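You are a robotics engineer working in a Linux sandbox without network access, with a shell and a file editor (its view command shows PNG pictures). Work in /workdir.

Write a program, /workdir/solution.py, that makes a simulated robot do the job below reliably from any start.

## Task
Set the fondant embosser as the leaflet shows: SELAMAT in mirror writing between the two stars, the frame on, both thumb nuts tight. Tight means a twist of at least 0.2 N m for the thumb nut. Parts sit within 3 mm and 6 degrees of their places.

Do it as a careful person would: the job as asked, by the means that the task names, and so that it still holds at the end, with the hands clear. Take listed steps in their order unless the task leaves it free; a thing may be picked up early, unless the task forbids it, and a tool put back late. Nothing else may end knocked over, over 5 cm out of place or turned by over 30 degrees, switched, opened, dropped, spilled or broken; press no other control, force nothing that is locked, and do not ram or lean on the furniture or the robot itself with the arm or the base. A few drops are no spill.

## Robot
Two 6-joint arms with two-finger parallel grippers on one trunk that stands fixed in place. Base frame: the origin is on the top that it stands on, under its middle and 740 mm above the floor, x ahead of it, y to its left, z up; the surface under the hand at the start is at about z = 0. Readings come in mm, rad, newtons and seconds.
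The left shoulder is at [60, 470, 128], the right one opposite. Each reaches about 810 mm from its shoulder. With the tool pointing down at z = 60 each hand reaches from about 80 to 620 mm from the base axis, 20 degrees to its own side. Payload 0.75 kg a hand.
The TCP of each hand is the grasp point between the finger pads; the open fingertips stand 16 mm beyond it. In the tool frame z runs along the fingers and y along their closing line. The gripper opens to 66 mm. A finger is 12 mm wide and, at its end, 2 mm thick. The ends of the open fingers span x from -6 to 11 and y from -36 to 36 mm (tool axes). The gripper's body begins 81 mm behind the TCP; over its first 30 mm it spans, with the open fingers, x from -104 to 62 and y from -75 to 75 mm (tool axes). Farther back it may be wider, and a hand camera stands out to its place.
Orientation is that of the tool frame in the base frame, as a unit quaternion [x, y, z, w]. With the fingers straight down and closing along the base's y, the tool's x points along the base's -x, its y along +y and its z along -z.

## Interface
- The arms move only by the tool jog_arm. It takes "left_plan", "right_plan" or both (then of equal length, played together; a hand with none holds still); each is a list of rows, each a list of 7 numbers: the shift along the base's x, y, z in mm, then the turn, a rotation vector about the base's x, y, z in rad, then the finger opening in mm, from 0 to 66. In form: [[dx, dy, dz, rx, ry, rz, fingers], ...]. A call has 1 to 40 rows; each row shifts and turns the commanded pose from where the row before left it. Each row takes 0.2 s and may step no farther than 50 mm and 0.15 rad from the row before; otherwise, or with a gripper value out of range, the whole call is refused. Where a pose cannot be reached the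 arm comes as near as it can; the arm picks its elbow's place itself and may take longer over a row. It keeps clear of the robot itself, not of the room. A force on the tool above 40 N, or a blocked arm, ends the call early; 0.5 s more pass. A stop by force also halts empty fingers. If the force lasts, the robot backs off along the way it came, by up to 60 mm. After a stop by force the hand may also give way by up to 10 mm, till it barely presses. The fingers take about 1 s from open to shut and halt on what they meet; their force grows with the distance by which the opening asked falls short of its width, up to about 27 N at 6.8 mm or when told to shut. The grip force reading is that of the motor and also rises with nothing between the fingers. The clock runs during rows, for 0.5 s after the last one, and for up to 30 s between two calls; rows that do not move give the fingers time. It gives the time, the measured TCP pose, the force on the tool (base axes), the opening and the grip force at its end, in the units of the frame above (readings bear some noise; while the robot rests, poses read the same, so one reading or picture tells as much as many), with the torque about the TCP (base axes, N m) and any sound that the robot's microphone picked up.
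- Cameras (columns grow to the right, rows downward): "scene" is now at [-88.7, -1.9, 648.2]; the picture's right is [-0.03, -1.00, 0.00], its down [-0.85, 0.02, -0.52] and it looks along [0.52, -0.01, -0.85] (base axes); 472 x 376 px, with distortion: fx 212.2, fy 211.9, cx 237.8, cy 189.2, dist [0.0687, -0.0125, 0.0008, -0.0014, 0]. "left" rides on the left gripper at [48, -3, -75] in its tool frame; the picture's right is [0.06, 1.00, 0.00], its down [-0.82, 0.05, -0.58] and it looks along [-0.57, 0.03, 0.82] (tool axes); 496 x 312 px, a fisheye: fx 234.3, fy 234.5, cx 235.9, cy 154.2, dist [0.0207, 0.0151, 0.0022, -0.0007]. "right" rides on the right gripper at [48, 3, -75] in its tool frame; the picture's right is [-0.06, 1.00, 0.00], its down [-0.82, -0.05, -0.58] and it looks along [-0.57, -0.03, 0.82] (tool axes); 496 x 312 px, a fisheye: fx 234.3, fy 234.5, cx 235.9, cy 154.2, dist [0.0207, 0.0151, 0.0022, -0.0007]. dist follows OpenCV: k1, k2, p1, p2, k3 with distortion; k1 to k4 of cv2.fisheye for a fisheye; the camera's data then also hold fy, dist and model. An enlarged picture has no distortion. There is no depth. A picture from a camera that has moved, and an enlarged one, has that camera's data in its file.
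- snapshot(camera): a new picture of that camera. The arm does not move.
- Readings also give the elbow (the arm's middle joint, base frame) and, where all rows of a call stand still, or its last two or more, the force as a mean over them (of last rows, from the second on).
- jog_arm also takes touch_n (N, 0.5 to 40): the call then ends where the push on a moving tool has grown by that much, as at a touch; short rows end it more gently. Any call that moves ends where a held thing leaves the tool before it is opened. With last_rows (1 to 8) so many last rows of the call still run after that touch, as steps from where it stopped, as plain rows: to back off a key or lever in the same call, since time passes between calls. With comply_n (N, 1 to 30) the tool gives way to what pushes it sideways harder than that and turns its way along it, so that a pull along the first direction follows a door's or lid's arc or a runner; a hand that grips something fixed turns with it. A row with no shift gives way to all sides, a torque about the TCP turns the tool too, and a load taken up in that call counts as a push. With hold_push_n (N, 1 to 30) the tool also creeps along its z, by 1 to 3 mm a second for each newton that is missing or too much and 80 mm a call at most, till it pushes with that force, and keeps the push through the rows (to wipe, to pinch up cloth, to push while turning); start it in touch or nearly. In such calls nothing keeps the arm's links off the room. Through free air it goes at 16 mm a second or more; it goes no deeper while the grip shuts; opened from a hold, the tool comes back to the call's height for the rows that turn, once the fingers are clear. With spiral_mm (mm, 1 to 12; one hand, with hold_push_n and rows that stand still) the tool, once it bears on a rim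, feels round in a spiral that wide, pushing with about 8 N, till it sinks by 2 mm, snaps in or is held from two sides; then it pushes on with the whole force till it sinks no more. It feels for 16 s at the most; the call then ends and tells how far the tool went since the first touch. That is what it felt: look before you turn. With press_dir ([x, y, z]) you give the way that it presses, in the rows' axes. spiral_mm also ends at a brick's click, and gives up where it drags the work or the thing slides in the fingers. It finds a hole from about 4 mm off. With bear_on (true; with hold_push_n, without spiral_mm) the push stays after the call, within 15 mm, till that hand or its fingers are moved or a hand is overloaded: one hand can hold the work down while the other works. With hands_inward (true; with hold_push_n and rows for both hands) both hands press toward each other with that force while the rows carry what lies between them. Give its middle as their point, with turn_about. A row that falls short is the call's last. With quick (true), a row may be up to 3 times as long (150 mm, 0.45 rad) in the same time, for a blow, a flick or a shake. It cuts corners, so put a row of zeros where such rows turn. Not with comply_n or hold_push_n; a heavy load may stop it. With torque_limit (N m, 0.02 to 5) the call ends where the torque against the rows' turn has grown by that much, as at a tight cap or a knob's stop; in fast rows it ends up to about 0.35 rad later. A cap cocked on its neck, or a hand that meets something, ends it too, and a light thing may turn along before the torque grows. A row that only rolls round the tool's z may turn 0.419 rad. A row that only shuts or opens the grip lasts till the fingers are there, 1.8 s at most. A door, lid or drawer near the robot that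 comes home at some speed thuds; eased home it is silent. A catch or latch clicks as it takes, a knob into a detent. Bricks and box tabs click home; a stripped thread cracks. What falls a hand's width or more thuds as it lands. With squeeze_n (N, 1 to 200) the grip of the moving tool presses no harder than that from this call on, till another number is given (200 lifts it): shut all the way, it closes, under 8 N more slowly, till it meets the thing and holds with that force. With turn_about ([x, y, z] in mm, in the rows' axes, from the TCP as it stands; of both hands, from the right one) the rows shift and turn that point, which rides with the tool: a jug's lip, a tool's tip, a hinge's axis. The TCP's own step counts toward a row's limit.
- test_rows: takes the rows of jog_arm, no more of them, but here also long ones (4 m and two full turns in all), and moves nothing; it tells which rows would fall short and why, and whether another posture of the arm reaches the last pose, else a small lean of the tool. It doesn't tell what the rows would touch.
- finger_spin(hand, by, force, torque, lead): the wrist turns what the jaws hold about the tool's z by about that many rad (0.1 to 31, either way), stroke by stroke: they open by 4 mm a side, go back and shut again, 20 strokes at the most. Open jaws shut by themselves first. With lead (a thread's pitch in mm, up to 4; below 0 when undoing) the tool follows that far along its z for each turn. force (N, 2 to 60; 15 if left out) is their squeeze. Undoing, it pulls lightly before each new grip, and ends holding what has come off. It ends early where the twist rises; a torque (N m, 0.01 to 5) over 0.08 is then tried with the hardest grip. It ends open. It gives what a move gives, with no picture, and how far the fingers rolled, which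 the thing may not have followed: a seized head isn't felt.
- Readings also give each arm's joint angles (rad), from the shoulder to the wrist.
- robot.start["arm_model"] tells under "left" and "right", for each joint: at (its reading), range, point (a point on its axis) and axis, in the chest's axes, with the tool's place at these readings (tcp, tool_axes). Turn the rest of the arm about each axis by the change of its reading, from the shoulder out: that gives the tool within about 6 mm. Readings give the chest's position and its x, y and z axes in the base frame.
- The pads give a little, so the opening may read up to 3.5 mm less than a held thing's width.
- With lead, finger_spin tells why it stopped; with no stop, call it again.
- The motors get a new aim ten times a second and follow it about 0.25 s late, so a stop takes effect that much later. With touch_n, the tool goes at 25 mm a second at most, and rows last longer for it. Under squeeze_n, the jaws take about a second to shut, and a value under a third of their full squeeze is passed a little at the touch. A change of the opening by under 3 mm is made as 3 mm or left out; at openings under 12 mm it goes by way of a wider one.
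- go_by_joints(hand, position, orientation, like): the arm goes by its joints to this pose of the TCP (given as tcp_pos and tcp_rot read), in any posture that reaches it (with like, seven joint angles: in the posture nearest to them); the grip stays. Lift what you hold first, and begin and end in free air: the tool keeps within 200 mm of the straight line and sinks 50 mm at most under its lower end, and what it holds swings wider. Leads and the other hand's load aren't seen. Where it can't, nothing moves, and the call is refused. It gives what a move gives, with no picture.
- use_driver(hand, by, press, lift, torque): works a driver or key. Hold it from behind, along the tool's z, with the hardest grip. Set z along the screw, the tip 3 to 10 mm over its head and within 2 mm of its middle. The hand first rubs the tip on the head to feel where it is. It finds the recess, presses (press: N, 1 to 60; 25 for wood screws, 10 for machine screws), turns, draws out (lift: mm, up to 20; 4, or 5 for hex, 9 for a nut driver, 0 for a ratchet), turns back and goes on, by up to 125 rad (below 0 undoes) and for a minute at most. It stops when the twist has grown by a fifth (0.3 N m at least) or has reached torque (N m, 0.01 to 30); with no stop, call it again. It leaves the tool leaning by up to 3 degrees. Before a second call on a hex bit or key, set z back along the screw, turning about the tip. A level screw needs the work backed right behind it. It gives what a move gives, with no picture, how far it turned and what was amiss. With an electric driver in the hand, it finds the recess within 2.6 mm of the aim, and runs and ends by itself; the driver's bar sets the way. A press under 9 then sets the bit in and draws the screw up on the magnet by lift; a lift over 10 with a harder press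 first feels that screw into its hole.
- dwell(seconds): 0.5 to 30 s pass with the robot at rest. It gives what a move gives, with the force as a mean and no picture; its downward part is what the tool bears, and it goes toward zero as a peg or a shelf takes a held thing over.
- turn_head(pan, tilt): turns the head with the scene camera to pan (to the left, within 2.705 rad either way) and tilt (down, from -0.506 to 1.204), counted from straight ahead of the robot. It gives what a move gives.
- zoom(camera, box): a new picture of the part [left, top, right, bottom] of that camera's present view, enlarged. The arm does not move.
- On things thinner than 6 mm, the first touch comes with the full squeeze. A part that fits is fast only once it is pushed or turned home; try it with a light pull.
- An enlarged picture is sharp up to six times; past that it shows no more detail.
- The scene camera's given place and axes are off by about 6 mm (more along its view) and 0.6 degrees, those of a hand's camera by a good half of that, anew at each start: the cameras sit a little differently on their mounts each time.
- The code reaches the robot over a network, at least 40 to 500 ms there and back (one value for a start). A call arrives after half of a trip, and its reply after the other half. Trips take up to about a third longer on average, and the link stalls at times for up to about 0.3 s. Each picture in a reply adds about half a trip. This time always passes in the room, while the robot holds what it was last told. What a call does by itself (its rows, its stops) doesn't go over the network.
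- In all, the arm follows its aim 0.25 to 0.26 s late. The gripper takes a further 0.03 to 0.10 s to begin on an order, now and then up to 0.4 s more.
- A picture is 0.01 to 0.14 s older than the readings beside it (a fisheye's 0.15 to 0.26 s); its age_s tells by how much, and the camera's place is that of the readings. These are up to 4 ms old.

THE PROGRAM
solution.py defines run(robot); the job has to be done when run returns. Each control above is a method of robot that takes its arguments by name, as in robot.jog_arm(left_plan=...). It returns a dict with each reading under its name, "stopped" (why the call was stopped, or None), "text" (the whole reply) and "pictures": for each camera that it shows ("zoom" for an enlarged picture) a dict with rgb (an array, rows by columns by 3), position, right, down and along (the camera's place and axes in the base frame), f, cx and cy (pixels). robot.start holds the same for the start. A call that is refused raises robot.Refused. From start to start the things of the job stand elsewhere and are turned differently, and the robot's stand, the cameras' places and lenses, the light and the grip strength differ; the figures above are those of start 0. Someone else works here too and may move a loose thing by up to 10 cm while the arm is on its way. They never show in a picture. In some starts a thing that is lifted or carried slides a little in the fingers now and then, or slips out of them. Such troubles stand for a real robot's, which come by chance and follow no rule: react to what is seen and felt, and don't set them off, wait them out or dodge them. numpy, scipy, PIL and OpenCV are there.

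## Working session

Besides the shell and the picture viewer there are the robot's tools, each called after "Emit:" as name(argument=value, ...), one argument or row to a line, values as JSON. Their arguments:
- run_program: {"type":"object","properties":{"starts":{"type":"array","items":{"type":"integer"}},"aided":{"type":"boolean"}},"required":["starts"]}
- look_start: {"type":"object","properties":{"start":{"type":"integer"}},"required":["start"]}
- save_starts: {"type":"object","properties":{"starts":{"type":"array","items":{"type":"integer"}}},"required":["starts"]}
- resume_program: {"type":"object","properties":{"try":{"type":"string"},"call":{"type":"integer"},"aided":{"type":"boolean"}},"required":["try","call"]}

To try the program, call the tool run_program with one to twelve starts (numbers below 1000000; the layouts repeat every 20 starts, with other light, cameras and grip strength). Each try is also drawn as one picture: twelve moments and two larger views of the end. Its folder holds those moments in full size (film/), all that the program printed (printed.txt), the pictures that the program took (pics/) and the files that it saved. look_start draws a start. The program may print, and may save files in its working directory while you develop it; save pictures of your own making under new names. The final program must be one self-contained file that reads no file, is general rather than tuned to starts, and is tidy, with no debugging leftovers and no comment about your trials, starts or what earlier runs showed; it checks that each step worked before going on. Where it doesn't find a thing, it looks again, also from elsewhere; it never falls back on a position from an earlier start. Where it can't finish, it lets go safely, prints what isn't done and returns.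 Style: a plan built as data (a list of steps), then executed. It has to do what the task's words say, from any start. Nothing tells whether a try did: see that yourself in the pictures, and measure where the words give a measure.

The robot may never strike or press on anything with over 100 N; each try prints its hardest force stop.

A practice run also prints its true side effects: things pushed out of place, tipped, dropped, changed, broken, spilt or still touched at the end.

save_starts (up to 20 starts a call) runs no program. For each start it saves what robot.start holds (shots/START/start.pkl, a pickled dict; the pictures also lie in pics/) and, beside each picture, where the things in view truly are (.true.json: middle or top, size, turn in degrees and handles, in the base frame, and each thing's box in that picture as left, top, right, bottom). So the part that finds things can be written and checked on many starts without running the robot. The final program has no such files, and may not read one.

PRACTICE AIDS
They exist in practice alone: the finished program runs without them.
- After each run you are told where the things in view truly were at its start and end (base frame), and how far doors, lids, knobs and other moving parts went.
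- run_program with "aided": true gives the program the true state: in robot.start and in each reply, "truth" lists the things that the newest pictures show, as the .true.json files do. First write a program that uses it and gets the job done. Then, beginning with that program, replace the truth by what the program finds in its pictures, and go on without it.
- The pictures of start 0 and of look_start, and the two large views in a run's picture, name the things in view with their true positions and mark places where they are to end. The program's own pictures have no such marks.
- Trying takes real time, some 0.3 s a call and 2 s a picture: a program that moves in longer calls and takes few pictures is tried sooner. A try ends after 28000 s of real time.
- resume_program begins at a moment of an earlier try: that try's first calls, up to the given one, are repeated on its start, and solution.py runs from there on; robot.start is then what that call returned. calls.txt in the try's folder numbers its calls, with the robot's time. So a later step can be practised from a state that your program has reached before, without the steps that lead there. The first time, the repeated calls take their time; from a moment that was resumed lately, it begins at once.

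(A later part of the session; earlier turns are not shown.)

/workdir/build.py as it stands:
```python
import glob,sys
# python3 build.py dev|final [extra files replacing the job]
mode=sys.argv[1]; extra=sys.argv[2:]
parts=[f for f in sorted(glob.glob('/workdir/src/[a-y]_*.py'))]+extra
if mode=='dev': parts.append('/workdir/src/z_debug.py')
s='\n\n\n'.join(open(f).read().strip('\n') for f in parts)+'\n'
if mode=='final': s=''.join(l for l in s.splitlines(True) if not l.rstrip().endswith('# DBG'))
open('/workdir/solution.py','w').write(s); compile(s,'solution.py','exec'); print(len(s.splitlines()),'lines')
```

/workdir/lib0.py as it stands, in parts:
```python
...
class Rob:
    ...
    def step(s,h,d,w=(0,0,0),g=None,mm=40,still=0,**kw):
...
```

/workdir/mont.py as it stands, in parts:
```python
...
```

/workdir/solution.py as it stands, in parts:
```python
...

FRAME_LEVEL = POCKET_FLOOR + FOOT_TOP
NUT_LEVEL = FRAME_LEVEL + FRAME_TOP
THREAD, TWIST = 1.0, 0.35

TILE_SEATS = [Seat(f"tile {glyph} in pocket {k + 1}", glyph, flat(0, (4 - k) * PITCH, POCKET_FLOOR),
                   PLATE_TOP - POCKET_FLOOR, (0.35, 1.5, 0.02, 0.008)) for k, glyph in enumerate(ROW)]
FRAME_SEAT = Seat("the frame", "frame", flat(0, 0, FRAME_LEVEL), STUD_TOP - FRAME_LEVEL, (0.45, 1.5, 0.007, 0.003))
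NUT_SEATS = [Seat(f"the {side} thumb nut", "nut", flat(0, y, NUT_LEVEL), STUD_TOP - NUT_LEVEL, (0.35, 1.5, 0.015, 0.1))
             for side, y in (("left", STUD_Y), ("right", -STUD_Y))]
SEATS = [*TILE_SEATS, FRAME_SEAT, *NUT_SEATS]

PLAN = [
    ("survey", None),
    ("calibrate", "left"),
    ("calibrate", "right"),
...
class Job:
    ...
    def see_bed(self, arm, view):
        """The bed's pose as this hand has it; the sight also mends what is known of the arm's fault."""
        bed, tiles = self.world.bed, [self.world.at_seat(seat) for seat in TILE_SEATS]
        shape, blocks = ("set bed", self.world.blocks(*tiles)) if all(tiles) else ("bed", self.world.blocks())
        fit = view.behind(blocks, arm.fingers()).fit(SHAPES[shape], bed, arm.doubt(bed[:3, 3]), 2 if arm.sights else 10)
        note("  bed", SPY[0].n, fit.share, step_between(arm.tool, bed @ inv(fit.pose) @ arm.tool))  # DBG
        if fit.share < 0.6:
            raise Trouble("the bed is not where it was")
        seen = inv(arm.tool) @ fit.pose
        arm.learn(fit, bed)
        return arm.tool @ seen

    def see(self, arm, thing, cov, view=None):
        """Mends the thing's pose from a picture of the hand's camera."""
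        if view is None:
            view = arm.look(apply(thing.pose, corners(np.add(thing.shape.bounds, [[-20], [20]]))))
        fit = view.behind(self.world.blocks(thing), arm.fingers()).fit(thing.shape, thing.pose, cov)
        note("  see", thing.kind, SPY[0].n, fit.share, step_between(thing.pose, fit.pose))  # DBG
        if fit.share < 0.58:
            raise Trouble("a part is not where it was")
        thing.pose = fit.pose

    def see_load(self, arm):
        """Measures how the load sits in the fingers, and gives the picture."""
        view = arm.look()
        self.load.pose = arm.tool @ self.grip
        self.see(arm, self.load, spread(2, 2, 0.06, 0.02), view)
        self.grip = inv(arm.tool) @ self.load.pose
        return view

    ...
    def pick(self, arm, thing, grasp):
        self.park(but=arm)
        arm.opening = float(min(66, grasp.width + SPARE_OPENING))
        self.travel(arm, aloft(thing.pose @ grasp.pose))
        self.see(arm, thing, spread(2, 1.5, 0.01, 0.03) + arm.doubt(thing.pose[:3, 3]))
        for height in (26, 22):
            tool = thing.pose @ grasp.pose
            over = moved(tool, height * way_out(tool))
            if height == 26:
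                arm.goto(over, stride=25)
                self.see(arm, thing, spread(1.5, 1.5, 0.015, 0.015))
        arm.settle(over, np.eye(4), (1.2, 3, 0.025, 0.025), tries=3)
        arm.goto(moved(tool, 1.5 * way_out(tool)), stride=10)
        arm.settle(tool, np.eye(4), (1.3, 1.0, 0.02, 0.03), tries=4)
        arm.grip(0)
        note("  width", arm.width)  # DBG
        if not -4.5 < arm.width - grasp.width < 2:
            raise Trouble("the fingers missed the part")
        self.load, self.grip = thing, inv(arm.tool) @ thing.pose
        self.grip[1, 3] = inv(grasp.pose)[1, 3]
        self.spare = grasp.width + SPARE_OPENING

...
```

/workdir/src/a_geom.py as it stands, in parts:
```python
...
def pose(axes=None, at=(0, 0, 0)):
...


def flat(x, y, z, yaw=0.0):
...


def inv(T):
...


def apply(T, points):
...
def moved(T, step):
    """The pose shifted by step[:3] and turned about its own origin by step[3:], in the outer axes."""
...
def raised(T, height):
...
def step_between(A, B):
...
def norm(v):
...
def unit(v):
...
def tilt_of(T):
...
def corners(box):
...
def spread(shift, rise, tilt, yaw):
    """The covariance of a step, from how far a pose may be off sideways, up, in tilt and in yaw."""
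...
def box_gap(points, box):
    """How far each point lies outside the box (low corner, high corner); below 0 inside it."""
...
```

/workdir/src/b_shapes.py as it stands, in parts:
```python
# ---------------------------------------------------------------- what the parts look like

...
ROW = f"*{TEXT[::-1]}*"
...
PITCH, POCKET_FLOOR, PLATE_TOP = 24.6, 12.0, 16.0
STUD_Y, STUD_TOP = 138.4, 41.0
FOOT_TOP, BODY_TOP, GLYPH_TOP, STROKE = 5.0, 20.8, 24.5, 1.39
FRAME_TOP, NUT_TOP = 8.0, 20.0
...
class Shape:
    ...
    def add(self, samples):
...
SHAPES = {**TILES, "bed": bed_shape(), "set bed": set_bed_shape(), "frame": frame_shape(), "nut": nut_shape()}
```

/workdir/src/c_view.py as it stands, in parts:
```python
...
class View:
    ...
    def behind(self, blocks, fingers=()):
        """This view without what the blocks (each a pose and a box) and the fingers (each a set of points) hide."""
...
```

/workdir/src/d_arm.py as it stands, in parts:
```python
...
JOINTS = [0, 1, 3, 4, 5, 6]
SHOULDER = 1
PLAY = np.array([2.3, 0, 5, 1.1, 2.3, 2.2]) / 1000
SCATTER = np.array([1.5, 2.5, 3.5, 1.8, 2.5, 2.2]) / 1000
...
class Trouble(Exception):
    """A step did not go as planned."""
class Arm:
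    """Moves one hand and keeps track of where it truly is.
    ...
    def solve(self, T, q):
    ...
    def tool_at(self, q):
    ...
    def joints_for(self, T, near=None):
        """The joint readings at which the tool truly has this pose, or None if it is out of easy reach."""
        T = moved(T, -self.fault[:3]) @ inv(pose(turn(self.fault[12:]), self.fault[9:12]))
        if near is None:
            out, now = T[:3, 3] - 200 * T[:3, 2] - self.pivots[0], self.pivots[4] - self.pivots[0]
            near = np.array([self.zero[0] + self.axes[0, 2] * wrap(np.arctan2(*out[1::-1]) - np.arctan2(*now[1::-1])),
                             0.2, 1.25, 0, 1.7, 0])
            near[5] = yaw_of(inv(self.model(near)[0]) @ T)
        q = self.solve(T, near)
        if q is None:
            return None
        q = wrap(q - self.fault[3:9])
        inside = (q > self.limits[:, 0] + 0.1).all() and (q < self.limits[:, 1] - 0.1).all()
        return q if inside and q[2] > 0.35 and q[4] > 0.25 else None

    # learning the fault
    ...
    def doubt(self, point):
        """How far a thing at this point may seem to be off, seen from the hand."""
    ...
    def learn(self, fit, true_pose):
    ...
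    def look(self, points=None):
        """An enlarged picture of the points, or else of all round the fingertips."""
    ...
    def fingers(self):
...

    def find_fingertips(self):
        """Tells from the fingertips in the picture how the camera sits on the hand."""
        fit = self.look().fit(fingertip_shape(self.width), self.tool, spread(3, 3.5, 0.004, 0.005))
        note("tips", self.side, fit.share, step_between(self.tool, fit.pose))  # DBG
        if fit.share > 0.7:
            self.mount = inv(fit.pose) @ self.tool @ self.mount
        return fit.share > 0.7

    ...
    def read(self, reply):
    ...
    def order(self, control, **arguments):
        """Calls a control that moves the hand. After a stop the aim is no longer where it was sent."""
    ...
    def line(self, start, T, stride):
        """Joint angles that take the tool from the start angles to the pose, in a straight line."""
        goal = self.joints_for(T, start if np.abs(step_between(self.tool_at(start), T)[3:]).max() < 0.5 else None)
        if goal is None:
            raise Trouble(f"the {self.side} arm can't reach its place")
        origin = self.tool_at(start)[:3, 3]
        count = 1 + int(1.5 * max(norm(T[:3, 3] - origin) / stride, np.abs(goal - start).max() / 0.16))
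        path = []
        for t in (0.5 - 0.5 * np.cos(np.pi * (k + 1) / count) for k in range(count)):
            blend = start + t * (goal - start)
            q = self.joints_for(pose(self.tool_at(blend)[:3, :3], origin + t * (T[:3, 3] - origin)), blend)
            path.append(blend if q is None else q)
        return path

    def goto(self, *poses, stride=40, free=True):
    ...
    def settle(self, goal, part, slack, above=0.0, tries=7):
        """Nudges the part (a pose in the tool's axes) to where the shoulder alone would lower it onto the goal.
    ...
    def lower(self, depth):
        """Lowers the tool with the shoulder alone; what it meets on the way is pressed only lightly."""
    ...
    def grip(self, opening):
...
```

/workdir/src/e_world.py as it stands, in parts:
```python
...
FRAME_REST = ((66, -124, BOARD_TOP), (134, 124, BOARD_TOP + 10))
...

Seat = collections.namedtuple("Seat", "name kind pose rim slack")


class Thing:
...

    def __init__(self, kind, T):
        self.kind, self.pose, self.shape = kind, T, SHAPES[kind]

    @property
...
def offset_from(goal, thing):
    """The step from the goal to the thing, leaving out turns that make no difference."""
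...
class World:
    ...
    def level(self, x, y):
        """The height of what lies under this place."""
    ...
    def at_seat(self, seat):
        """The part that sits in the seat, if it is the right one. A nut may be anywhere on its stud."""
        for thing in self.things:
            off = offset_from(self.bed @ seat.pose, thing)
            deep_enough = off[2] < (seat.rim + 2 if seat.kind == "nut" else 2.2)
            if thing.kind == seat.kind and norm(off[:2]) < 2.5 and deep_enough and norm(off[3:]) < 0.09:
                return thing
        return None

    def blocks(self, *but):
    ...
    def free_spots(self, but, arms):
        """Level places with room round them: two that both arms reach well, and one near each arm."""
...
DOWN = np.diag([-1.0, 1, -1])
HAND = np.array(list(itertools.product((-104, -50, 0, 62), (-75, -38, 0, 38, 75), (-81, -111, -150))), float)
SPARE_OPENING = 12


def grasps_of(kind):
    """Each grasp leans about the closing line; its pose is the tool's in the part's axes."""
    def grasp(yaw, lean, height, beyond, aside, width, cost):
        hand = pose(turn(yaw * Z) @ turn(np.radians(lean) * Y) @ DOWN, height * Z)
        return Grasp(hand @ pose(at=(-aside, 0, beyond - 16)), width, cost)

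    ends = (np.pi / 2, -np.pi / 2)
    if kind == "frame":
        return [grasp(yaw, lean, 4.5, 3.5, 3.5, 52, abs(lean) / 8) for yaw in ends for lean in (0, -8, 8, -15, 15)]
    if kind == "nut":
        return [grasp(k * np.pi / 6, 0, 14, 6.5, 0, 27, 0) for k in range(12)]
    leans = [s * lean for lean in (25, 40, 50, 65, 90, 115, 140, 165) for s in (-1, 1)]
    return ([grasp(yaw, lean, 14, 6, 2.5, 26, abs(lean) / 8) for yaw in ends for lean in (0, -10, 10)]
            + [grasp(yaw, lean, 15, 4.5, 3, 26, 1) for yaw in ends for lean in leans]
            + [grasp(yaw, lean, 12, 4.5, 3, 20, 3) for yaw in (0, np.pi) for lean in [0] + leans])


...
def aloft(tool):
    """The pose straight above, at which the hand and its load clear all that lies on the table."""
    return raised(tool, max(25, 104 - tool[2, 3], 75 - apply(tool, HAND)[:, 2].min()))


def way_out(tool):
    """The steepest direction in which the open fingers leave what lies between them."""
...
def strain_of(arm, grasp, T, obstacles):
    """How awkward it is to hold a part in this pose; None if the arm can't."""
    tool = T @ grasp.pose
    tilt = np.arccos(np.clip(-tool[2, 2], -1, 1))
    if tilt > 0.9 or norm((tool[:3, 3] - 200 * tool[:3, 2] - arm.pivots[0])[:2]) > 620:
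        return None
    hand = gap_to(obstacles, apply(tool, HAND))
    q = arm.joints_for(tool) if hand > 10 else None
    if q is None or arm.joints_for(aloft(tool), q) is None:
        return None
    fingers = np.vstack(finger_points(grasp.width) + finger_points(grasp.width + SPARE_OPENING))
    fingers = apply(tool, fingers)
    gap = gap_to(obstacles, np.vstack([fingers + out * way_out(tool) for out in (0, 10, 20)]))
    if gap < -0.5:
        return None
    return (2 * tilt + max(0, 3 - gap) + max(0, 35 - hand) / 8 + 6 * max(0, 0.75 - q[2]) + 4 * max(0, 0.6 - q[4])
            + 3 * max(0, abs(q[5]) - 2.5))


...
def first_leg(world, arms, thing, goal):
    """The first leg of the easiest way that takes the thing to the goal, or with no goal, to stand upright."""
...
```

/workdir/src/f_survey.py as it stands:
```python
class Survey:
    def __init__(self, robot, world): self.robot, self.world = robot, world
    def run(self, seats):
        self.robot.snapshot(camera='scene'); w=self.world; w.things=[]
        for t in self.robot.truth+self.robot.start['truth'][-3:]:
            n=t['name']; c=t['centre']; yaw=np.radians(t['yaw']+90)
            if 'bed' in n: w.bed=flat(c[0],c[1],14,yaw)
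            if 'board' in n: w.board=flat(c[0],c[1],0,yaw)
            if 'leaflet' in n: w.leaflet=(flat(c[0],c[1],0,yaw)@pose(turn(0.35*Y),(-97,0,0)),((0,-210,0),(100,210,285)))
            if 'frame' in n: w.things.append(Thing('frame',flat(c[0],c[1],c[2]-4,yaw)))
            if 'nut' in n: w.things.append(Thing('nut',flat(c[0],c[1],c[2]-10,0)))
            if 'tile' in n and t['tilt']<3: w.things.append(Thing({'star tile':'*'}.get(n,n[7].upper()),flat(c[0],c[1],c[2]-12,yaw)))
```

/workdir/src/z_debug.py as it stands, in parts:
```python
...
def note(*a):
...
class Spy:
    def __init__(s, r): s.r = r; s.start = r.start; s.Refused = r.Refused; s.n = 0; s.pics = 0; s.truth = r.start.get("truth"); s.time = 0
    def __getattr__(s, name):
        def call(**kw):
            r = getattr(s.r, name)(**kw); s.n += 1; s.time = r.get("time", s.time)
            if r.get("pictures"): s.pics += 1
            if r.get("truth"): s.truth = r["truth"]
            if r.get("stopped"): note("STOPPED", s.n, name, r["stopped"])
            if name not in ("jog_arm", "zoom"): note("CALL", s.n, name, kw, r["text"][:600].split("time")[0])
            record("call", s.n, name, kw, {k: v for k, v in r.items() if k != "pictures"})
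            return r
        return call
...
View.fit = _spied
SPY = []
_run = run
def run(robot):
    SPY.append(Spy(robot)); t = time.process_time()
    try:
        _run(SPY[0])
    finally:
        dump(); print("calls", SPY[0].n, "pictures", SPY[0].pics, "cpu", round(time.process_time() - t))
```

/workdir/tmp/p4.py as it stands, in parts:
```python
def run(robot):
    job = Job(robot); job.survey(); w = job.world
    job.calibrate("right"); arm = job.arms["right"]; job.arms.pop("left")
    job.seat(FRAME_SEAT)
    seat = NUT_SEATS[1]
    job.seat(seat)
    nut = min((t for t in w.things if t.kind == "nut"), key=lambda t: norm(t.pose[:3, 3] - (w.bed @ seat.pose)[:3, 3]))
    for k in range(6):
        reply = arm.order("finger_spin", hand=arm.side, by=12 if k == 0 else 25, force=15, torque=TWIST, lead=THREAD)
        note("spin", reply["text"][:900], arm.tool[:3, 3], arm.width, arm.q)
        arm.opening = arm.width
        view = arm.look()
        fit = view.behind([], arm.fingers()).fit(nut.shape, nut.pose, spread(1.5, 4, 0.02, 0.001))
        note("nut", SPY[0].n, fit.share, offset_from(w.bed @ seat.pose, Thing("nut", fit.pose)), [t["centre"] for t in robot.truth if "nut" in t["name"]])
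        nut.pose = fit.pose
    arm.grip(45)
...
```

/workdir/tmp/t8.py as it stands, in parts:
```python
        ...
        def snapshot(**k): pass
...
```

View /workdir/runs/015_start1/film.png

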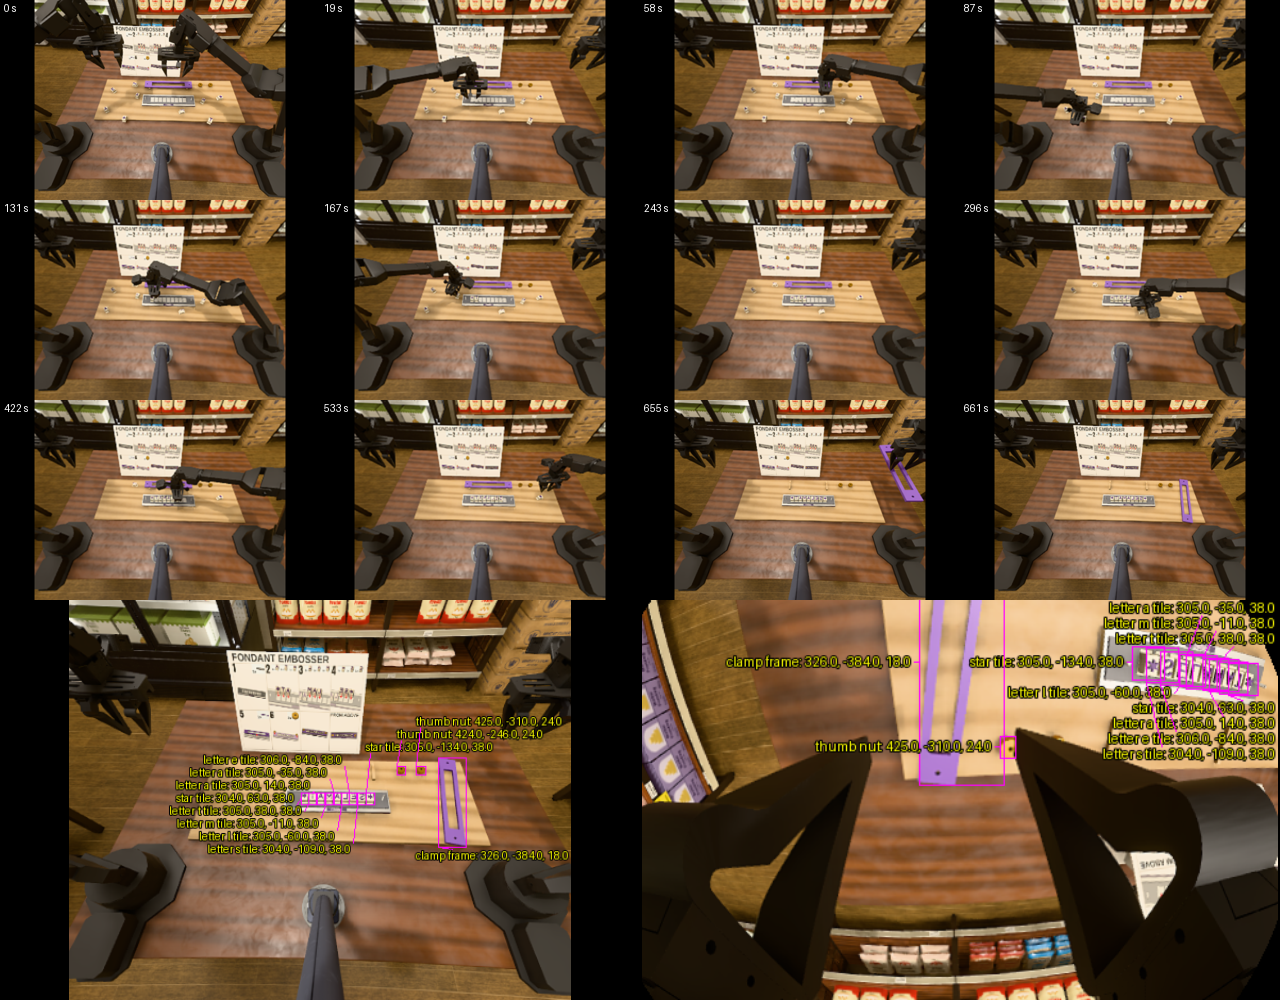

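```bash
cd /workdir && cat > src/g_job.py <<'EOF'
# ---------------------------------------------------------------- the job

HANDS_FREE, FIRST_LOOK = ("free_hands", "both hands"), ("survey", "the parts")
PLAN = [
    HANDS_FREE,
    FIRST_LOOK,
    ("calibrate", "left"),
    ("calibrate", "right"),
    *[("seat", seat) for seat in TILE_SEATS],
    ("survey", "the row of tiles"),
    ("seat", FRAME_SEAT),
    *[(verb, seat) for seat in NUT_SEATS for verb in ("seat", "tighten")],
    ("survey", "the finished embosser"),
]
TRIES = 12
THREAD, TWIST = 1.0, 0.35


def name_of(step):
    return f"{step[0]} {getattr(step[1], 'name', step[1])}"


class Job:
    def __init__(self, robot):
        self.arms = {side: Arm(robot, side) for side in ("left", "right")}
        self.world = World()
        self.surveyor = Surveyor(robot, self.world)
        self.out, self.finished = list(self.arms.values()), set()
        self.load = self.grip = None

    def open_steps(self):
        """A part counts as seated only for as long as it is seen to be."""
        return [step for step in PLAN if (self.world.at_seat(step[1]) is None if step[0] == "seat"
                                          else name_of(step) not in self.finished)]

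    def do(self, step):
        note("STEP", name_of(step), SPY[0].n, SPY[0].time)  # DBG
        try:
            getattr(self, step[0])(step[1])
            self.finished.add(name_of(step))
        except Trouble as trouble:
            print(f"{name_of(step)}: {trouble}")
            note("TROUBLE", trouble)  # DBG
            self.finished -= {name_of(HANDS_FREE), name_of(FIRST_LOOK)}

    # the steps of the plan

    def free_hands(self, _):
        """Sets down whatever is still held, and parks the arms."""
        for arm in self.out:
            if self.load is not None and arm.opening == 0 and arm.width > 12:
                self.set_aside(arm)
        self.load = None
        self.park()

    def survey(self, _):
        self.park()
        self.surveyor.survey()

    def calibrate(self, side):
        """Shows the hand's camera its own fingertips, and the bed from three sides."""
        arm, way = self.arms[side], 1 if side == "left" else -1
        self.park(but=arm)
        arm.opening, found = 38.0, False
        for x, y, z, yaw in ((0, 120, 190, -way), (-60, 90, 140, 0), (0, 70, 110, way), (-20, 150, 120, -way)):
            arm.goto(self.world.bed @ flat(x, way * y, z, yaw * np.pi / 2) @ pose(DOWN))
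            view = arm.look()
            if not found:
                found, view = arm.find_fingertips(view), None
            if found:
                self.see_bed(arm, view or arm.look())
        if not found:
            raise Trouble("the camera doesn't show the fingertips")

    def seat(self, seat):
        """Takes the part one leg nearer to its seat. A part that is in the way or can't be read is stood up first."""
        world = self.world
        thing, fits = world.next_part(seat)
        goal = world.bed @ seat.pose
        start = raised(goal, seat.rim) if seat.kind == "nut" else goal
        leg = first_leg(world, self.arms.values(), thing, start if fits else None)
        note("leg", thing.kind, leg.arm.side, leg.last, thing.pose[:3, 3], "tilt", np.degrees(tilt_of(thing.pose)), leg.end[:3, 3], "lean", np.degrees(np.arccos(-leg.grasp.pose[2, 2])), leg.grasp.width)  # DBG
        if not self.pick(leg.arm, thing, leg.grasp):
            return
        if not leg.last:
            self.put_down(leg.arm, leg.end)
            return
        self.insert(leg.arm, seat, seat.pose @ inv(start) @ leg.end)
        if seat.kind == "nut":
            self.spin(leg.arm, 12)
        else:
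            self.let_go(leg.arm)
        self.load = None
        self.see_on_bed(leg.arm, thing, spread(1.5, 2.5, 0.02, 0.02))
        note("  SEATED", offset_from(goal, thing))  # DBG

    def tighten(self, seat):
        nut, arm = self.world.at_seat(seat), self.out[0]
        for _ in range(7):
            reply = self.spin(arm, 25)
            self.see_on_bed(arm, nut, spread(1, 4, 0.01, 0.001))
            off = offset_from(self.world.bed @ seat.pose, nut)
            note("  NUT", off, [t["centre"] for t in SPY[0].truth or [] if "nut" in t["name"]])  # DBG
            if off[2] < 1.5 and "twist" in reply["text"]:
                break

    def spin(self, arm, angle):
        reply = arm.order("finger_spin", hand=arm.side, by=angle, force=15, torque=TWIST, lead=THREAD)
        note("  spin", reply["text"][:900], arm.tool[:3, 3], arm.width, arm.q)  # DBG
        arm.opening = arm.width
        return reply

    # looking with a hand

    def see_bed(self, arm, view):
        """The bed's pose as this hand has it; the sight also mends what is known of the arm's fault."""
        bed, tiles = self.world.bed, [self.world.at_seat(seat) for seat in TILE_SEATS]
        shape, blocks = ("set bed", self.world.blocks(*tiles)) if all(tiles) else ("bed", self.world.blocks())
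        fit = view.behind(blocks, arm.fingers()).fit(SHAPES[shape], bed, arm.doubt(bed[:3, 3]), 2 if arm.sights else 10)
        note("  bed", SPY[0].n, fit.share, step_between(arm.tool, bed @ inv(fit.pose) @ arm.tool))  # DBG
        if fit.share < 0.6:
            raise Trouble("the bed is not where it was")
        seen = inv(arm.tool) @ fit.pose
        arm.learn(fit, bed)
        return arm.tool @ seen

    def see(self, arm, thing, cov, view=None):
        """Mends the thing's pose from a picture of the hand's camera."""
        if view is None:
            view = arm.look(apply(thing.pose, corners(np.add(thing.shape.bounds, [[-20], [20]]))))
        fit = view.behind(self.world.covers(thing), arm.fingers()).fit(thing.shape, thing.pose, cov)
        note("  see", thing.kind, SPY[0].n, fit.share, step_between(thing.pose, fit.pose))  # DBG
        if fit.share < 0.58:
            raise Trouble("the part is not where it was")
        thing.pose = fit.pose

    def see_on_bed(self, arm, thing, cov):
        """Measures the thing against the bed, both in one picture."""
        view = arm.look()
        self.see(arm, thing, cov, view)
        thing.pose = self.world.bed @ inv(self.see_bed(arm, view)) @ thing.pose

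    def see_load(self, arm):
        """Measures how the load sits in the fingers, and gives the picture."""
        view = arm.look()
        self.load.pose = arm.tool @ self.grip
        self.see(arm, self.load, spread(2.5, 2.5, 0.07, 0.02), view)
        self.grip = inv(arm.tool) @ self.load.pose
        return view

    # moving

    def park(self, but=None):
        for arm in self.out:
            if arm is not but:
                self.travel(arm, flat(300, np.sign(arm.pivots[0][1]) * 390, 300) @ pose(DOWN), 66)
        self.out = [but] if but else []

    def travel(self, arm, end, opening=None):
        """Goes up, across and down to the pose. The fingers change only up there, and the hand turns only away from
        the leaflet and the trunk."""
        if arm.tool[2, 3] < CLEAR_HEIGHT - 10:
            arm.goto(moved(arm.tool, 20 * way_out(arm.tool)), aloft(arm.tool))
        if opening is not None:
            arm.opening = float(opening)
        high = [arm.tool, end if end[2, 3] >= CLEAR_HEIGHT else aloft(end)]
        inner = [moved(T, (np.clip(T[0, 3], 200, 420) - T[0, 3],)) for T in high]
        stops = high[:1]
        for T in (*inner, high[1], end):
            if T is end or norm(step_between(stops[-1], T)) > 3 and arm.joints_for(T) is not None:
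                stops.append(T)
        arm.goto(*stops[1:])

    def pick(self, arm, thing, grasp):
        """Looks at the thing from above and from close by, then grips it, unless it lies otherwise than planned."""
        self.park(but=arm)
        planned = thing.pose
        self.travel(arm, aloft(planned @ grasp.pose), grasp.width + SPARE_OPENING)
        self.see(arm, thing, thing.doubt + arm.doubt(planned[:3, 3]))
        thing.doubt = SURE
        if norm(step_between(planned, thing.pose)[3:]) > 0.15 or thing in self.world.seated():
            return False
        tool = thing.pose @ grasp.pose
        arm.goto(moved(tool, 26 * way_out(tool)), stride=25)
        self.see(arm, thing, SURE)
        tool = thing.pose @ grasp.pose
        arm.settle(moved(tool, 22 * way_out(tool)), np.eye(4), (1.2, 3, 0.025, 0.025), tries=3)
        arm.goto(moved(tool, 1.5 * way_out(tool)), stride=10)
        arm.settle(tool, np.eye(4), (1.3, 1.0, 0.02, 0.03), tries=4)
        self.spare = arm.opening
        arm.grip(0)
        note("  width", arm.width)  # DBG
        if not -4.5 < arm.width - grasp.width < 2:
            arm.grip(self.spare)
            raise Trouble("the fingers missed the part")
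        self.load, self.grip = thing, inv(arm.tool) @ thing.pose
        self.grip[1, 3] = inv(grasp.pose)[1, 3]
        return True

    def let_go(self, arm):
        self.load.pose = arm.tool @ self.grip
        arm.grip(self.spare)
        self.load = None

    def put_down(self, arm, end):
        thing = self.load
        self.travel(arm, raised(end, 18) @ inv(self.grip))
        self.see_load(arm)
        arm.goto(raised(end, 4) @ inv(self.grip), stride=10)
        arm.settle(end, self.grip, (2.5, 1.5, 0.03, 0.06), above=3, tries=3)
        arm.lower((arm.tool @ self.grip)[2, 3] - end[2, 3] + 2)
        self.let_go(arm)
        thing.pose = self.world.fallen(thing)
        arm.goto(moved(arm.tool, 20 * way_out(arm.tool)), aloft(arm.tool), stride=25)
        self.see(arm, thing, spread(3, 1.5, 0.01, 0.05))

    def set_aside(self, arm):
        """Lowers the load onto a free place, as it hangs, and lets go."""
        spot = self.world.place_aside(self.load, arm)
        T = arm.tool @ self.grip
        T = moved(T, spot - (T[0, 3], T[1, 3], apply(T, corners(self.load.shape.bounds))[:, 2].min()))
        self.travel(arm, raised(T, 10) @ inv(self.grip))
        arm.lower(12)
        self.let_go(arm)

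    def insert(self, arm, seat, place):
        """Lines the load up with its seat, both seen in one picture, and lowers it lightly till it is home."""
        foot = corners(self.load.shape.bounds)[::2]
        self.travel(arm, raised(self.world.bed @ place, seat.rim + seat.hover) @ inv(self.grip))
        for nudge in itertools.islice(itertools.cycle((0, 1.5, 0, -1.5)), 14):
            goal = self.see_bed(arm, self.see_load(arm)) @ place
            held = arm.tool @ self.grip
            height, highest = held[2, 3] - goal[2, 3], apply(inv(goal) @ held, foot)[:, 2].max()
            note("  OFF", step_between(goal, held), highest)  # DBG
            if height < seat.home:
                return
            if height > seat.rim + 10:
                arm.goto(raised(goal, seat.rim + 5) @ inv(self.grip), stride=10)
            elif highest > seat.rim - 0.5:
                if height < seat.rim + 2:
                    arm.lower(height - seat.rim - 4)
                arm.settle(raised(goal, seat.rim), self.grip, seat.slack, above=4, tries=6)
                arm.lower((arm.tool @ self.grip)[2, 3] - goal[2, 3] - seat.rim + 5)
            elif height > 5:
                arm.goto(goal @ flat(nudge, 0, -1) @ inv(self.grip), stride=5, free=False)
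            else:
                arm.lower(height + 2)
        raise Trouble("the part doesn't go home")


def run(robot):
    job, tries = Job(robot), collections.Counter()
    while steps := job.open_steps():
        tries[name_of(steps[0])] += 1
        if tries[name_of(steps[0])] > (3 * TRIES if steps[0] in PLAN[:2] else TRIES) or SPY[0].n > MAXCALLS:
            job.do(HANDS_FREE)
            print("Not done:", "; ".join(name_of(step) for step in job.open_steps()))
            return
        job.do(steps[0])
    print("The embosser is set.")
EOF
python3 - <<'EOF'
s=open('/workdir/src/e_world.py').read()
s=s.replace('''Seat = collections.namedtuple("Seat", "name kind pose rim slack")
''','''FRAME_LEVEL = POCKET_FLOOR + FOOT_TOP
NUT_LEVEL = FRAME_LEVEL + FRAME_TOP
SURE = spread(1.5, 1.5, 0.015, 0.02)

# A seat's pose is in the bed's axes. Above it lie the rim on which a part lands if it misses, the height from which
# it is lined up, and the height at which it may be let go. The slack is how well it has to be lined up.
Seat = collections.namedtuple("Seat", "name kind pose rim hover home slack")
TILE_SEATS = [Seat(f"the {glyph} in pocket {k + 1}", glyph, flat(0, (4 - k) * PITCH, POCKET_FLOOR),
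                   PLATE_TOP - POCKET_FLOOR, 27, 1.8, (0.4, 1.5, 0.02, 0.01)) for k, glyph in enumerate(ROW)]
FRAME_SEAT = Seat("the frame", "frame", flat(0, 0, FRAME_LEVEL), STUD_TOP - FRAME_LEVEL, 14, 4, (0.5, 1.5, 0.008, 0.003))
NUT_SEATS = [Seat(f"the {side} thumb nut", "nut", flat(0, y, NUT_LEVEL), STUD_TOP - NUT_LEVEL, 14,
                  STUD_TOP - NUT_LEVEL + 0.8, (0.4, 1.5, 0.015, 0.1)) for side, y in (("left", STUD_Y), ("right", -STUD_Y))]
SEATS = [*TILE_SEATS, FRAME_SEAT, *NUT_SEATS]
''')
s=s.replace('''    def __init__(self, kind, T):
        self.kind, self.pose, self.shape = kind, T, SHAPES[kind]
''','''    def __init__(self, kind, T, doubt=SURE):
        self.kind, self.pose, self.doubt, self.shape = kind, T, doubt, SHAPES[kind]
''')
s=s.replace('''        for thing in self.things:
            off = offset_from(self.bed @ seat.pose, thing)
            deep_enough = off[2] < (seat.rim + 2 if seat.kind == "nut" else 2.2)
            if thing.kind == seat.kind and norm(off[:2]) < 2.5 and deep_enough and norm(off[3:]) < 0.09:
                return thing
        return None
''','''        for thing in (thing for thing in self.things if thing.kind == seat.kind):
            off = offset_from(self.bed @ seat.pose, thing)
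            if norm(off[:2]) < 2.5 and off[2] < (seat.rim + 2 if seat.kind == "nut" else 2.2) and norm(off[3:]) < 0.09:
                return thing
        return None

    def seated(self):
        return [thing for thing in map(self.at_seat, SEATS) if thing is not None]

    def next_part(self, seat):
        """The part to be moved next for this seat, and whether it is to go into it."""
        seated, goal = self.seated(), self.bed @ seat.pose
        loose = sorted((t for t in self.things if t not in seated), key=lambda t: norm(t.pose[:3, 3] - goal[:3, 3]))
        astray = [t for t in loose if box_gap(apply(inv(self.bed), t.pose[:3, 3]) * (1, 1, 0), SHAPES["bed"].bounds) < 5]
        choice = astray + [t for t in loose if t.kind == seat.kind] + [t for t in loose if t.kind == "?"]
        if not choice:
            raise Trouble("the part is nowhere to be seen")
        return choice[0], choice[0].kind == seat.kind

    def fallen(self, thing):
        """The pose of a thing that has fallen back onto its lowest face."""
        T = thing.pose
        axis = np.abs(T[2, :3]).argmax()
        up = T[:3, axis] * np.sign(T[2, axis])
        T = moved(T, np.r_[0, 0, 0, np.cross(up, Z)])
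        return raised(T, self.level(*T[:2, 3]) - apply(T, corners(thing.shape.bounds))[:, 2].min())

    def place_aside(self, thing, arm):
        if thing.kind == "frame":
            return apply(self.board, np.mean(FRAME_REST, 0)) + 5 * Z
        return self.free_spots(thing, [arm])[-1]

    def covers(self, thing):
        """What may hide a part of the thing."""
        return self.blocks(thing) + [(self.bed, box) for box in SHAPES["bed"].boxes[1:]]
''')
s=s.replace("SPARE_OPENING = 12\n","SPARE_OPENING, CLEAR_HEIGHT = 12, 90\n")
s=s.replace("104 - tool[2, 3]","CLEAR_HEIGHT - tool[2, 3]")
s=s.replace("grasp(yaw, lean, 4.5, 3.5, 3.5, 52, abs(lean) / 8)","grasp(yaw, lean, 4.5, 2.7, 3.5, 52, abs(lean) / 8)")
open('/workdir/src/e_world.py','w').write(s)
s=open('/workdir/src/d_arm.py').read()
s=s.replace('''    def find_fingertips(self):''','''    def find_fingertips(self, view):''').replace("fit = self.look().fit(fingertip_shape","fit = view.fit(fingertip_shape")
open('/workdir/src/d_arm.py','w').write(s)
s=open('/workdir/src/f_survey.py').read()
s=s.replace("class Survey:","class Surveyor:").replace("def run(self, seats):","def survey(self):")
s=s.replace("self.robot.truth+self.robot.start['truth'][-3:]","self.robot.truth+self.robot.first_truth[-3:]")
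open('/workdir/src/f_survey.py','w').write(s)
s=open('/workdir/src/z_debug.py').read()
s=s.replace('''s.truth = r.start.get("truth"); s.time = 0''','''s.truth = s.first_truth = r.start.get("truth"); s.time = 0; note("START KEYS", list(r.start), list(r.start.get("pictures", {})))''')
s=s.replace("SPY = []\n","SPY = []\nMAXCALLS = 900\n")
open('/workdir/src/z_debug.py','w').write(s)
EOF
python3 build.py dev; sed -n 249,253p runs/015_start2/calls.txt
```

```text
1258 lines
249 512.2 s zoom
250 518.9 s jog_arm
251 519.1 s snapshot
252 525.1 s jog_arm
253 525.3 s zoom
```

Emit:
resume_program(
  try="015_start2",
  call=251,
  aided=true,
)

```text
start 2: the program crashed; ended at 519 s after 0 calls; force stops 0; side effects: none; picture: runs/016_start2/film.png
truly, at the start (base frame, mm): star tile middle [207.0, 235.0, 26.0], turned -110.0 degrees; letter t tile middle [203.0, -130.0, 26.0], turned -67.0 degrees; letter a tile middle [345.0, 225.0, 26.0], turned -87.0 degrees; letter m tile middle [345.0, -195.0, 26.0], turned -93.0 degrees; letter a tile middle [177.0, 8.0, 26.0], turned -79.0 degrees; letter l tile middle [213.0, -279.0, 26.0], turned 128.0 degrees; letter e tile middle [401.0, 367.0, 26.0], turned 108.0 degrees; letter s tile middle [281.0, 374.0, 26.0], turned -116.0 degrees; star tile middle [449.0, -349.0, 26.0], turned 142.0 degrees; clamp frame middle [425.0, 15.0, 28.0], turned -90.0 degrees; thumb nut middle [425.0, -195.0, 24.0], turned 180.0 degrees; thumb nut middle [428.0, -240.0, 24.0], turned 3.0 degrees; embosser bed middle [305.0, 15.0, 34.0], turned -90.0 degrees; embosser work board middle [325.0, 15.0, 12.0], turned -90.0 degrees; fondant embosser leaflet middle [605.0, 60.0, 133.0], turned -87.0 degrees
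truly, at the end (base frame, mm): star tile middle [305.0, 113.0, 38.0], turned -90.0 degrees; letter t tile middle [306.0, 88.0, 38.0], turned -90.0 degrees; letter a tile middle [305.0, 14.0, 38.0], turned -91.0 degrees; letter m tile middle [305.0, 39.0, 38.0], turned -90.0 degrees; letter a tile middle [306.0, 63.0, 38.0], turned -90.0 degrees; letter l tile middle [305.0, -10.0, 38.0], turned -89.0 degrees; letter e tile middle [305.0, -34.0, 38.0], turned -90.0 degrees; letter s tile middle [305.0, -59.0, 38.0], turned -90.0 degrees; star tile middle [304.0, -84.0, 38.0], turned -90.0 degrees; clamp frame middle [425.0, 15.0, 28.0], turned -90.0 degrees; thumb nut middle [425.0, -195.0, 24.0], turned 180.0 degrees; thumb nut middle [428.0, -240.0, 24.0], turned 3.0 degrees
calls 0 pictures 0 cpu 0
Traceback (most recent call last):
  File "solution.py", line 1256, in run
    _run(SPY[0])
    ~~~~^^^^^^^^
  File "solution.py", line 1211, in run
    job, tries = Job(robot), collections.Counter()
                 ~~~^^^^^^^
  File "solution.py", line 984, in __init__
    self.arms = {side: Arm(robot, side) for side in ("left", "right")}
                       ~~~^^^^^^^^^^^^^
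  File "solution.py", line 488, in __init__
    self.robot, self.side, self.lens = robot, side, start["pictures"][side]
                                                    ~~~~~~~~~~~~~~~~~^^^^^^
KeyError: 'left'
```

```bash
cd /workdir && python3 - <<'EOF'
s=open('/workdir/src/z_debug.py').read()
s=s.replace('''    def __getattr__(s, name):''','''    def patch(s):
        s.start = dict(s.start); s.start["pictures"] = dict(s.start.get("pictures") or {})
        for c in ("left", "right", "scene"):
            if c not in s.start["pictures"]: s.start["pictures"][c] = s.snapshot(camera=c)["pictures"][c]
        if STATIC: s.first_truth = STATIC
    def __getattr__(s, name):''')
s=s.replace("t = time.process_time()\n","t = time.process_time(); SPY[0].patch()\n")
open('/workdir/src/z_debug.py','w').write(s)
s=open('/workdir/build.py').read()
s=s.replace("if mode=='final'","import os,json\nif mode=='dev': s+='STATIC = %r\\n'%(json.load(open('/workdir/shots/%s/pics/000_scene.true.json'%os.environ['S']))['things'][-3:] if 'S' in os.environ else None)\nif mode=='final'")
open('/workdir/build.py','w').write(s)
EOF
S=2 python3 build.py dev
```

```text
1264 lines
```

Emit:
resume_program(
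  try="015_start2",
  call=251,
  aided=true,
)

```text
start 2: the program ran to its end; ended at 611 s after 39 calls; force stops 0; side effects: embosser frame is still touched; picture: runs/017_start2/film.png
truly, at the start (base frame, mm): star tile middle [207.0, 235.0, 26.0], turned -110.0 degrees; letter t tile middle [203.0, -130.0, 26.0], turned -67.0 degrees; letter a tile middle [345.0, 225.0, 26.0], turned -87.0 degrees; letter m tile middle [345.0, -195.0, 26.0], turned -93.0 degrees; letter a tile middle [177.0, 8.0, 26.0], turned -79.0 degrees; letter l tile middle [213.0, -279.0, 26.0], turned 128.0 degrees; letter e tile middle [401.0, 367.0, 26.0], turned 108.0 degrees; letter s tile middle [281.0, 374.0, 26.0], turned -116.0 degrees; star tile middle [449.0, -349.0, 26.0], turned 142.0 degrees; clamp frame middle [425.0, 15.0, 28.0], turned -90.0 degrees; thumb nut middle [425.0, -195.0, 24.0], turned 180.0 degrees; thumb nut middle [428.0, -240.0, 24.0], turned 3.0 degrees; embosser bed middle [305.0, 15.0, 34.0], turned -90.0 degrees; embosser work board middle [325.0, 15.0, 12.0], turned -90.0 degrees; fondant embosser leaflet middle [605.0, 60.0, 133.0], turned -87.0 degrees
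truly, at the end (base frame, mm): star tile middle [305.0, 113.0, 38.0], turned -90.0 degrees; letter t tile middle [306.0, 88.0, 38.0], turned -90.0 degrees; letter a tile middle [305.0, 14.0, 38.0], turned -91.0 degrees; letter m tile middle [305.0, 39.0, 38.0], turned -90.0 degrees; letter a tile middle [306.0, 63.0, 38.0], turned -90.0 degrees; letter l tile middle [305.0, -10.0, 38.0], turned -89.0 degrees; letter e tile middle [305.0, -34.0, 38.0], turned -90.0 degrees; letter s tile middle [305.0, -59.0, 38.0], turned -90.0 degrees; star tile middle [304.0, -84.0, 38.0], turned -90.0 degrees; clamp frame middle [425.0, 15.0, 28.0], turned -90.0 degrees; thumb nut middle [425.0, -195.0, 24.0], turned 180.0 degrees; thumb nut middle [428.0, -240.0, 24.0], turned 3.0 degrees; embosser work board middle [325.0, 15.0, 12.0], turned -90.0 degrees; embosser bed middle [305.0, 15.0, 34.0], turned -90.0 degrees; fondant embosser leaflet middle [605.0, 60.0, 133.0], turned -87.0 degrees
seat the frame: the left arm can't reach its place
free_hands both hands: the left arm can't reach its place
free_hands both hands: the left arm can't reach its place
free_hands both hands: the left arm can't reach its place
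free_hands both hands: the left arm can't reach its place
free_hands both hands: the left arm can't reach its place
free_hands both hands: the left arm can't reach its place
free_hands both hands: the left arm can't reach its place
free_hands both hands: the left arm can't reach its place
free_hands both hands: the left arm can't reach its place
free_hands both hands: the left arm can't reach its place
free_hands both hands: the left arm can't reach its place
free_hands both hands: the left arm can't reach its place
free_hands both hands: the left arm can't reach its place
free_hands both hands: the left arm can't reach its place
free_hands both hands: the left arm can't reach its place
free_hands both hands: the left arm can't reach its place
free_hands both hands: the left arm can't reach its place
free_hands both hands: the left arm can't reach its place
free_hands both hands: the left arm can't reach its place
free_hands both hands: the left arm can't reach its place
free_hands both hands: the left arm can't reach its place
free_hands both hands: the left arm can't reach its place
free_hands both hands: the left arm can't reach its place
free_hands both hands: the left arm can't reach its place
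free_hands both hands: the left arm can't reach its place
free_hands both hands: the left arm can't reach its place
free_hands both hands: the left arm can't reach its place
free_hands both hands: the left arm can't reach its place
free_hands both hands: the left arm can't reach its place
free_hands both hands: the left arm can't reach its place
free_hands both hands: the left arm can't reach its place
free_hands both hands: the left arm can't reach its place
free_hands both hands: the left arm can't reach its place
free_hands both hands: the left arm can't reach its place
free_hands both hands: the left arm can't reach its place
free_hands both hands: the left arm can't reach its place
Not done: free_hands both hands; survey the parts; seat the frame; seat the left thumb nut; tighten the left thumb nut; seat the right thumb nut; tighten the right thumb nut; survey the finished embosser
calls 39 pictures 16 cpu 5
```

```bash
cd /workdir && cat runs/017_start2/notes.txt | cut -c1-200 | sed -n '1p;19,30p'; cat > tmp/u4.py <<'EOF'
import sys; sys.path.insert(0,'/workdir')
from dev import *
class Rb: pass
rb=Rb(); rb.start=pickle.load(open('shots/2/start.pkl','rb')); arm=Arm(rb,'left'); print(arm.limits.T)
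for g in grasps_of('frame'):
    T=flat(425,15,24)@g.pose
    print(np.round(T[:3,2],2),arm.joints_for(T),arm.joints_for(aloft(T)),arm.joints_for(raised(T,75)))
for r in range(500,620,15):
    T=flat(60+r*0.7071,470-r*0.7071,30)@pose(DOWN); q=arm.joints_for(flat(400,130,30)@pose(DOWN)); print(r,arm.solve(T,q),arm.solve(raised(T,60),q))
EOF
python3 tmp/u4.py
```

```text
START KEYS ['stopped', 'text', 'time', 'left_tcp_pos', 'left_tcp_rot', 'left_contact_force', 'left_wrist_torque', 'left_gripper_width', 'left_finger_force', 'left_joint angles', 'left_elbow', 'right_t
STEP survey the row of tiles 26 584.0
CALL 28 snapshot {'camera': 'scene'} taken
STEP seat the frame 28 589.8
leg frame left True [425.  15.  24.] tilt 0.0 [305.  15.  31.] lean 0.0 52
  see frame 30 0.73 [ 0.39  0.31  1.24 -0.14  1.04 -0.16]
  see frame 32 0.7 [ 0.38 -0.06  0.03  0.01 -0.77 -0.02]
  settle 1 0.87 [-0.7  -0.61 -1.05  0.27 -0.43 -0.19]
  settle 3 0.62 [-0.63 -0.16  1.07 -0.5   0.33 -0.2 ]
  width 51.1
TROUBLE the left arm can't reach its place
STEP free_hands both hands 39 610.9
TROUBLE the left arm can't reach its place
[[-3.05 -1.82  0.03 -3.05 -1.83 -3.05]
 [ 3.05  1.22  3.11  3.05  2.2   3.05]]
[ 0.  0. -1.] [0.89 0.97 0.63 0.   1.54 2.46] [0.89 1.   0.4  0.   1.74 2.46] None
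[ 0.    0.14 -0.99] None None None
[-0.   -0.14 -0.99] [0.86 0.83 0.9  0.09 1.31 2.41] [0.86 0.81 0.78 0.09 1.45 2.42] [0.86 0.81 0.68 0.09 1.54 2.43]
[ 0.    0.26 -0.97] None None None
[-0.   -0.26 -0.97] [0.83 0.75 1.07 0.2  1.13 2.33] [0.83 0.71 0.97 0.19 1.27 2.36] [0.83 0.7  0.91 0.18 1.34 2.37]
[ 0.  0. -1.] [ 0.9   1.01  0.54 -0.    1.59 -0.67] None None
[ 0.   -0.14 -0.99] [ 0.87  0.86  0.85  0.09  1.33 -0.72] [ 0.87  0.84  0.72  0.09  1.48 -0.71] [ 0.87  0.85  0.6   0.09  1.58 -0.7 ]
[-0.    0.14 -0.99] None None None
[ 0.   -0.26 -0.97] [ 0.84  0.77  1.03  0.19  1.16 -0.8 ] [ 0.84  0.73  0.93  0.18  1.29 -0.77] [ 0.84  0.73  0.85  0.18  1.37 -0.75]
[-0.    0.26 -0.97] None None None
500 [0.79 0.61 1.34 0.   1.2  0.78] [0.79 0.55 1.24 0.   1.36 0.78]
515 [0.79 0.66 1.24 0.   1.24 0.78] [0.79 0.6  1.14 0.   1.4  0.78]
530 [0.79 0.72 1.14 0.   1.28 0.78] [0.79 0.67 1.03 0.   1.45 0.78]
545 [0.79 0.78 1.03 0.   1.34 0.78] [0.79 0.74 0.9  0.   1.5  0.78]
560 [0.79 0.85 0.9  0.   1.4  0.78] [0.79 0.82 0.75 0.   1.57 0.78]
575 [0.79 0.93 0.74 0.   1.47 0.78] [0.79 0.93 0.53 0.   1.68 0.78]
590 [0.79 1.05 0.5  0.   1.59 0.78] None
605 None None
```

```bash
cd /workdir && python3 - <<'EOF'
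s=open('/workdir/src/d_arm.py').read()
s=s.replace('''or None if it is out of easy reach."""''','''or None if it is out of reach."""''')
s=s.replace('''        inside = (q > self.limits[:, 0] + 0.1).all() and (q < self.limits[:, 1] - 0.1).all()
        return q if inside and q[2] > 0.35 and q[4] > 0.25 else None
''','''        return q if self.leeway(q) > 0.04 and q[ELBOW] > 0.25 and q[WRIST] > 0.15 else None

    def leeway(self, q):
        return min((q - self.limits[:, 0]).min(), (self.limits[:, 1] - q).min())
''')
s=s.replace("SHOULDER = 1\n","SHOULDER, ELBOW, WRIST, ROLL = 1, 2, 4, 5\n")
s=s.replace('''        """Joint angles that take the tool from the start angles to the pose, in a straight line."""
        goal = self.joints_for(T, start if np.abs(step_between(self.tool_at(start), T)[3:]).max() < 0.5 else None)
        if goal is None:
            raise Trouble(f"the {self.side} arm can't reach its place")
''','''        """Joint angles that take the tool from the start angles to the pose, or near it, in a straight line."""
        near = start if np.abs(step_between(self.tool_at(start), T)[3:]).max() < 0.5 else None
        for _ in range(12):
            goal = self.joints_for(T, near)
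            if goal is not None:
                break
            T = moved(T, 4 * unit((self.pivots[0] - T[:3, 3]) * (1, 1, 0)))
        else:
            raise Trouble(f"the {self.side} arm can't reach its place")
''')
open('/workdir/src/d_arm.py','w').write(s)
s=open('/workdir/src/e_world.py').read()
s=s.replace('''    if q is None or arm.joints_for(aloft(tool), q) is None:
        return None
''','''    above = None if q is None else arm.joints_for(aloft(tool), q)
    if above is None:
        return None
    elbow, wrist = np.minimum(q, above)[[ELBOW, WRIST]]
    if elbow < 0.55 or wrist < 0.35 or min(arm.leeway(q), arm.leeway(above)) < 0.15:
        return None
''')
s=s.replace('''6 * max(0, 0.75 - q[2]) + 4 * max(0, 0.6 - q[4])
            + 3 * max(0, abs(q[5]) - 2.5))''','''8 * max(0, 0.85 - elbow) + 4 * max(0, 0.6 - wrist)
            + 3 * max(0, abs(q[ROLL]) - 2.5))''')
s=s.replace("for lean in (0, -8, 8, -15, 15)]","for lean in range(-18, 19, 6)]")
open('/workdir/src/e_world.py','w').write(s)
s=open('/workdir/src/z_debug.py').read()
s=s.replace('; note("START KEYS", list(r.start), list(r.start.get("pictures", {})))','')
open('/workdir/src/z_debug.py','w').write(s)
EOF
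sed -i 's/^TRIES = 12/TRIES = 3/' src/g_job.py; S=2 python3 build.py dev
```

```text
1275 lines
```

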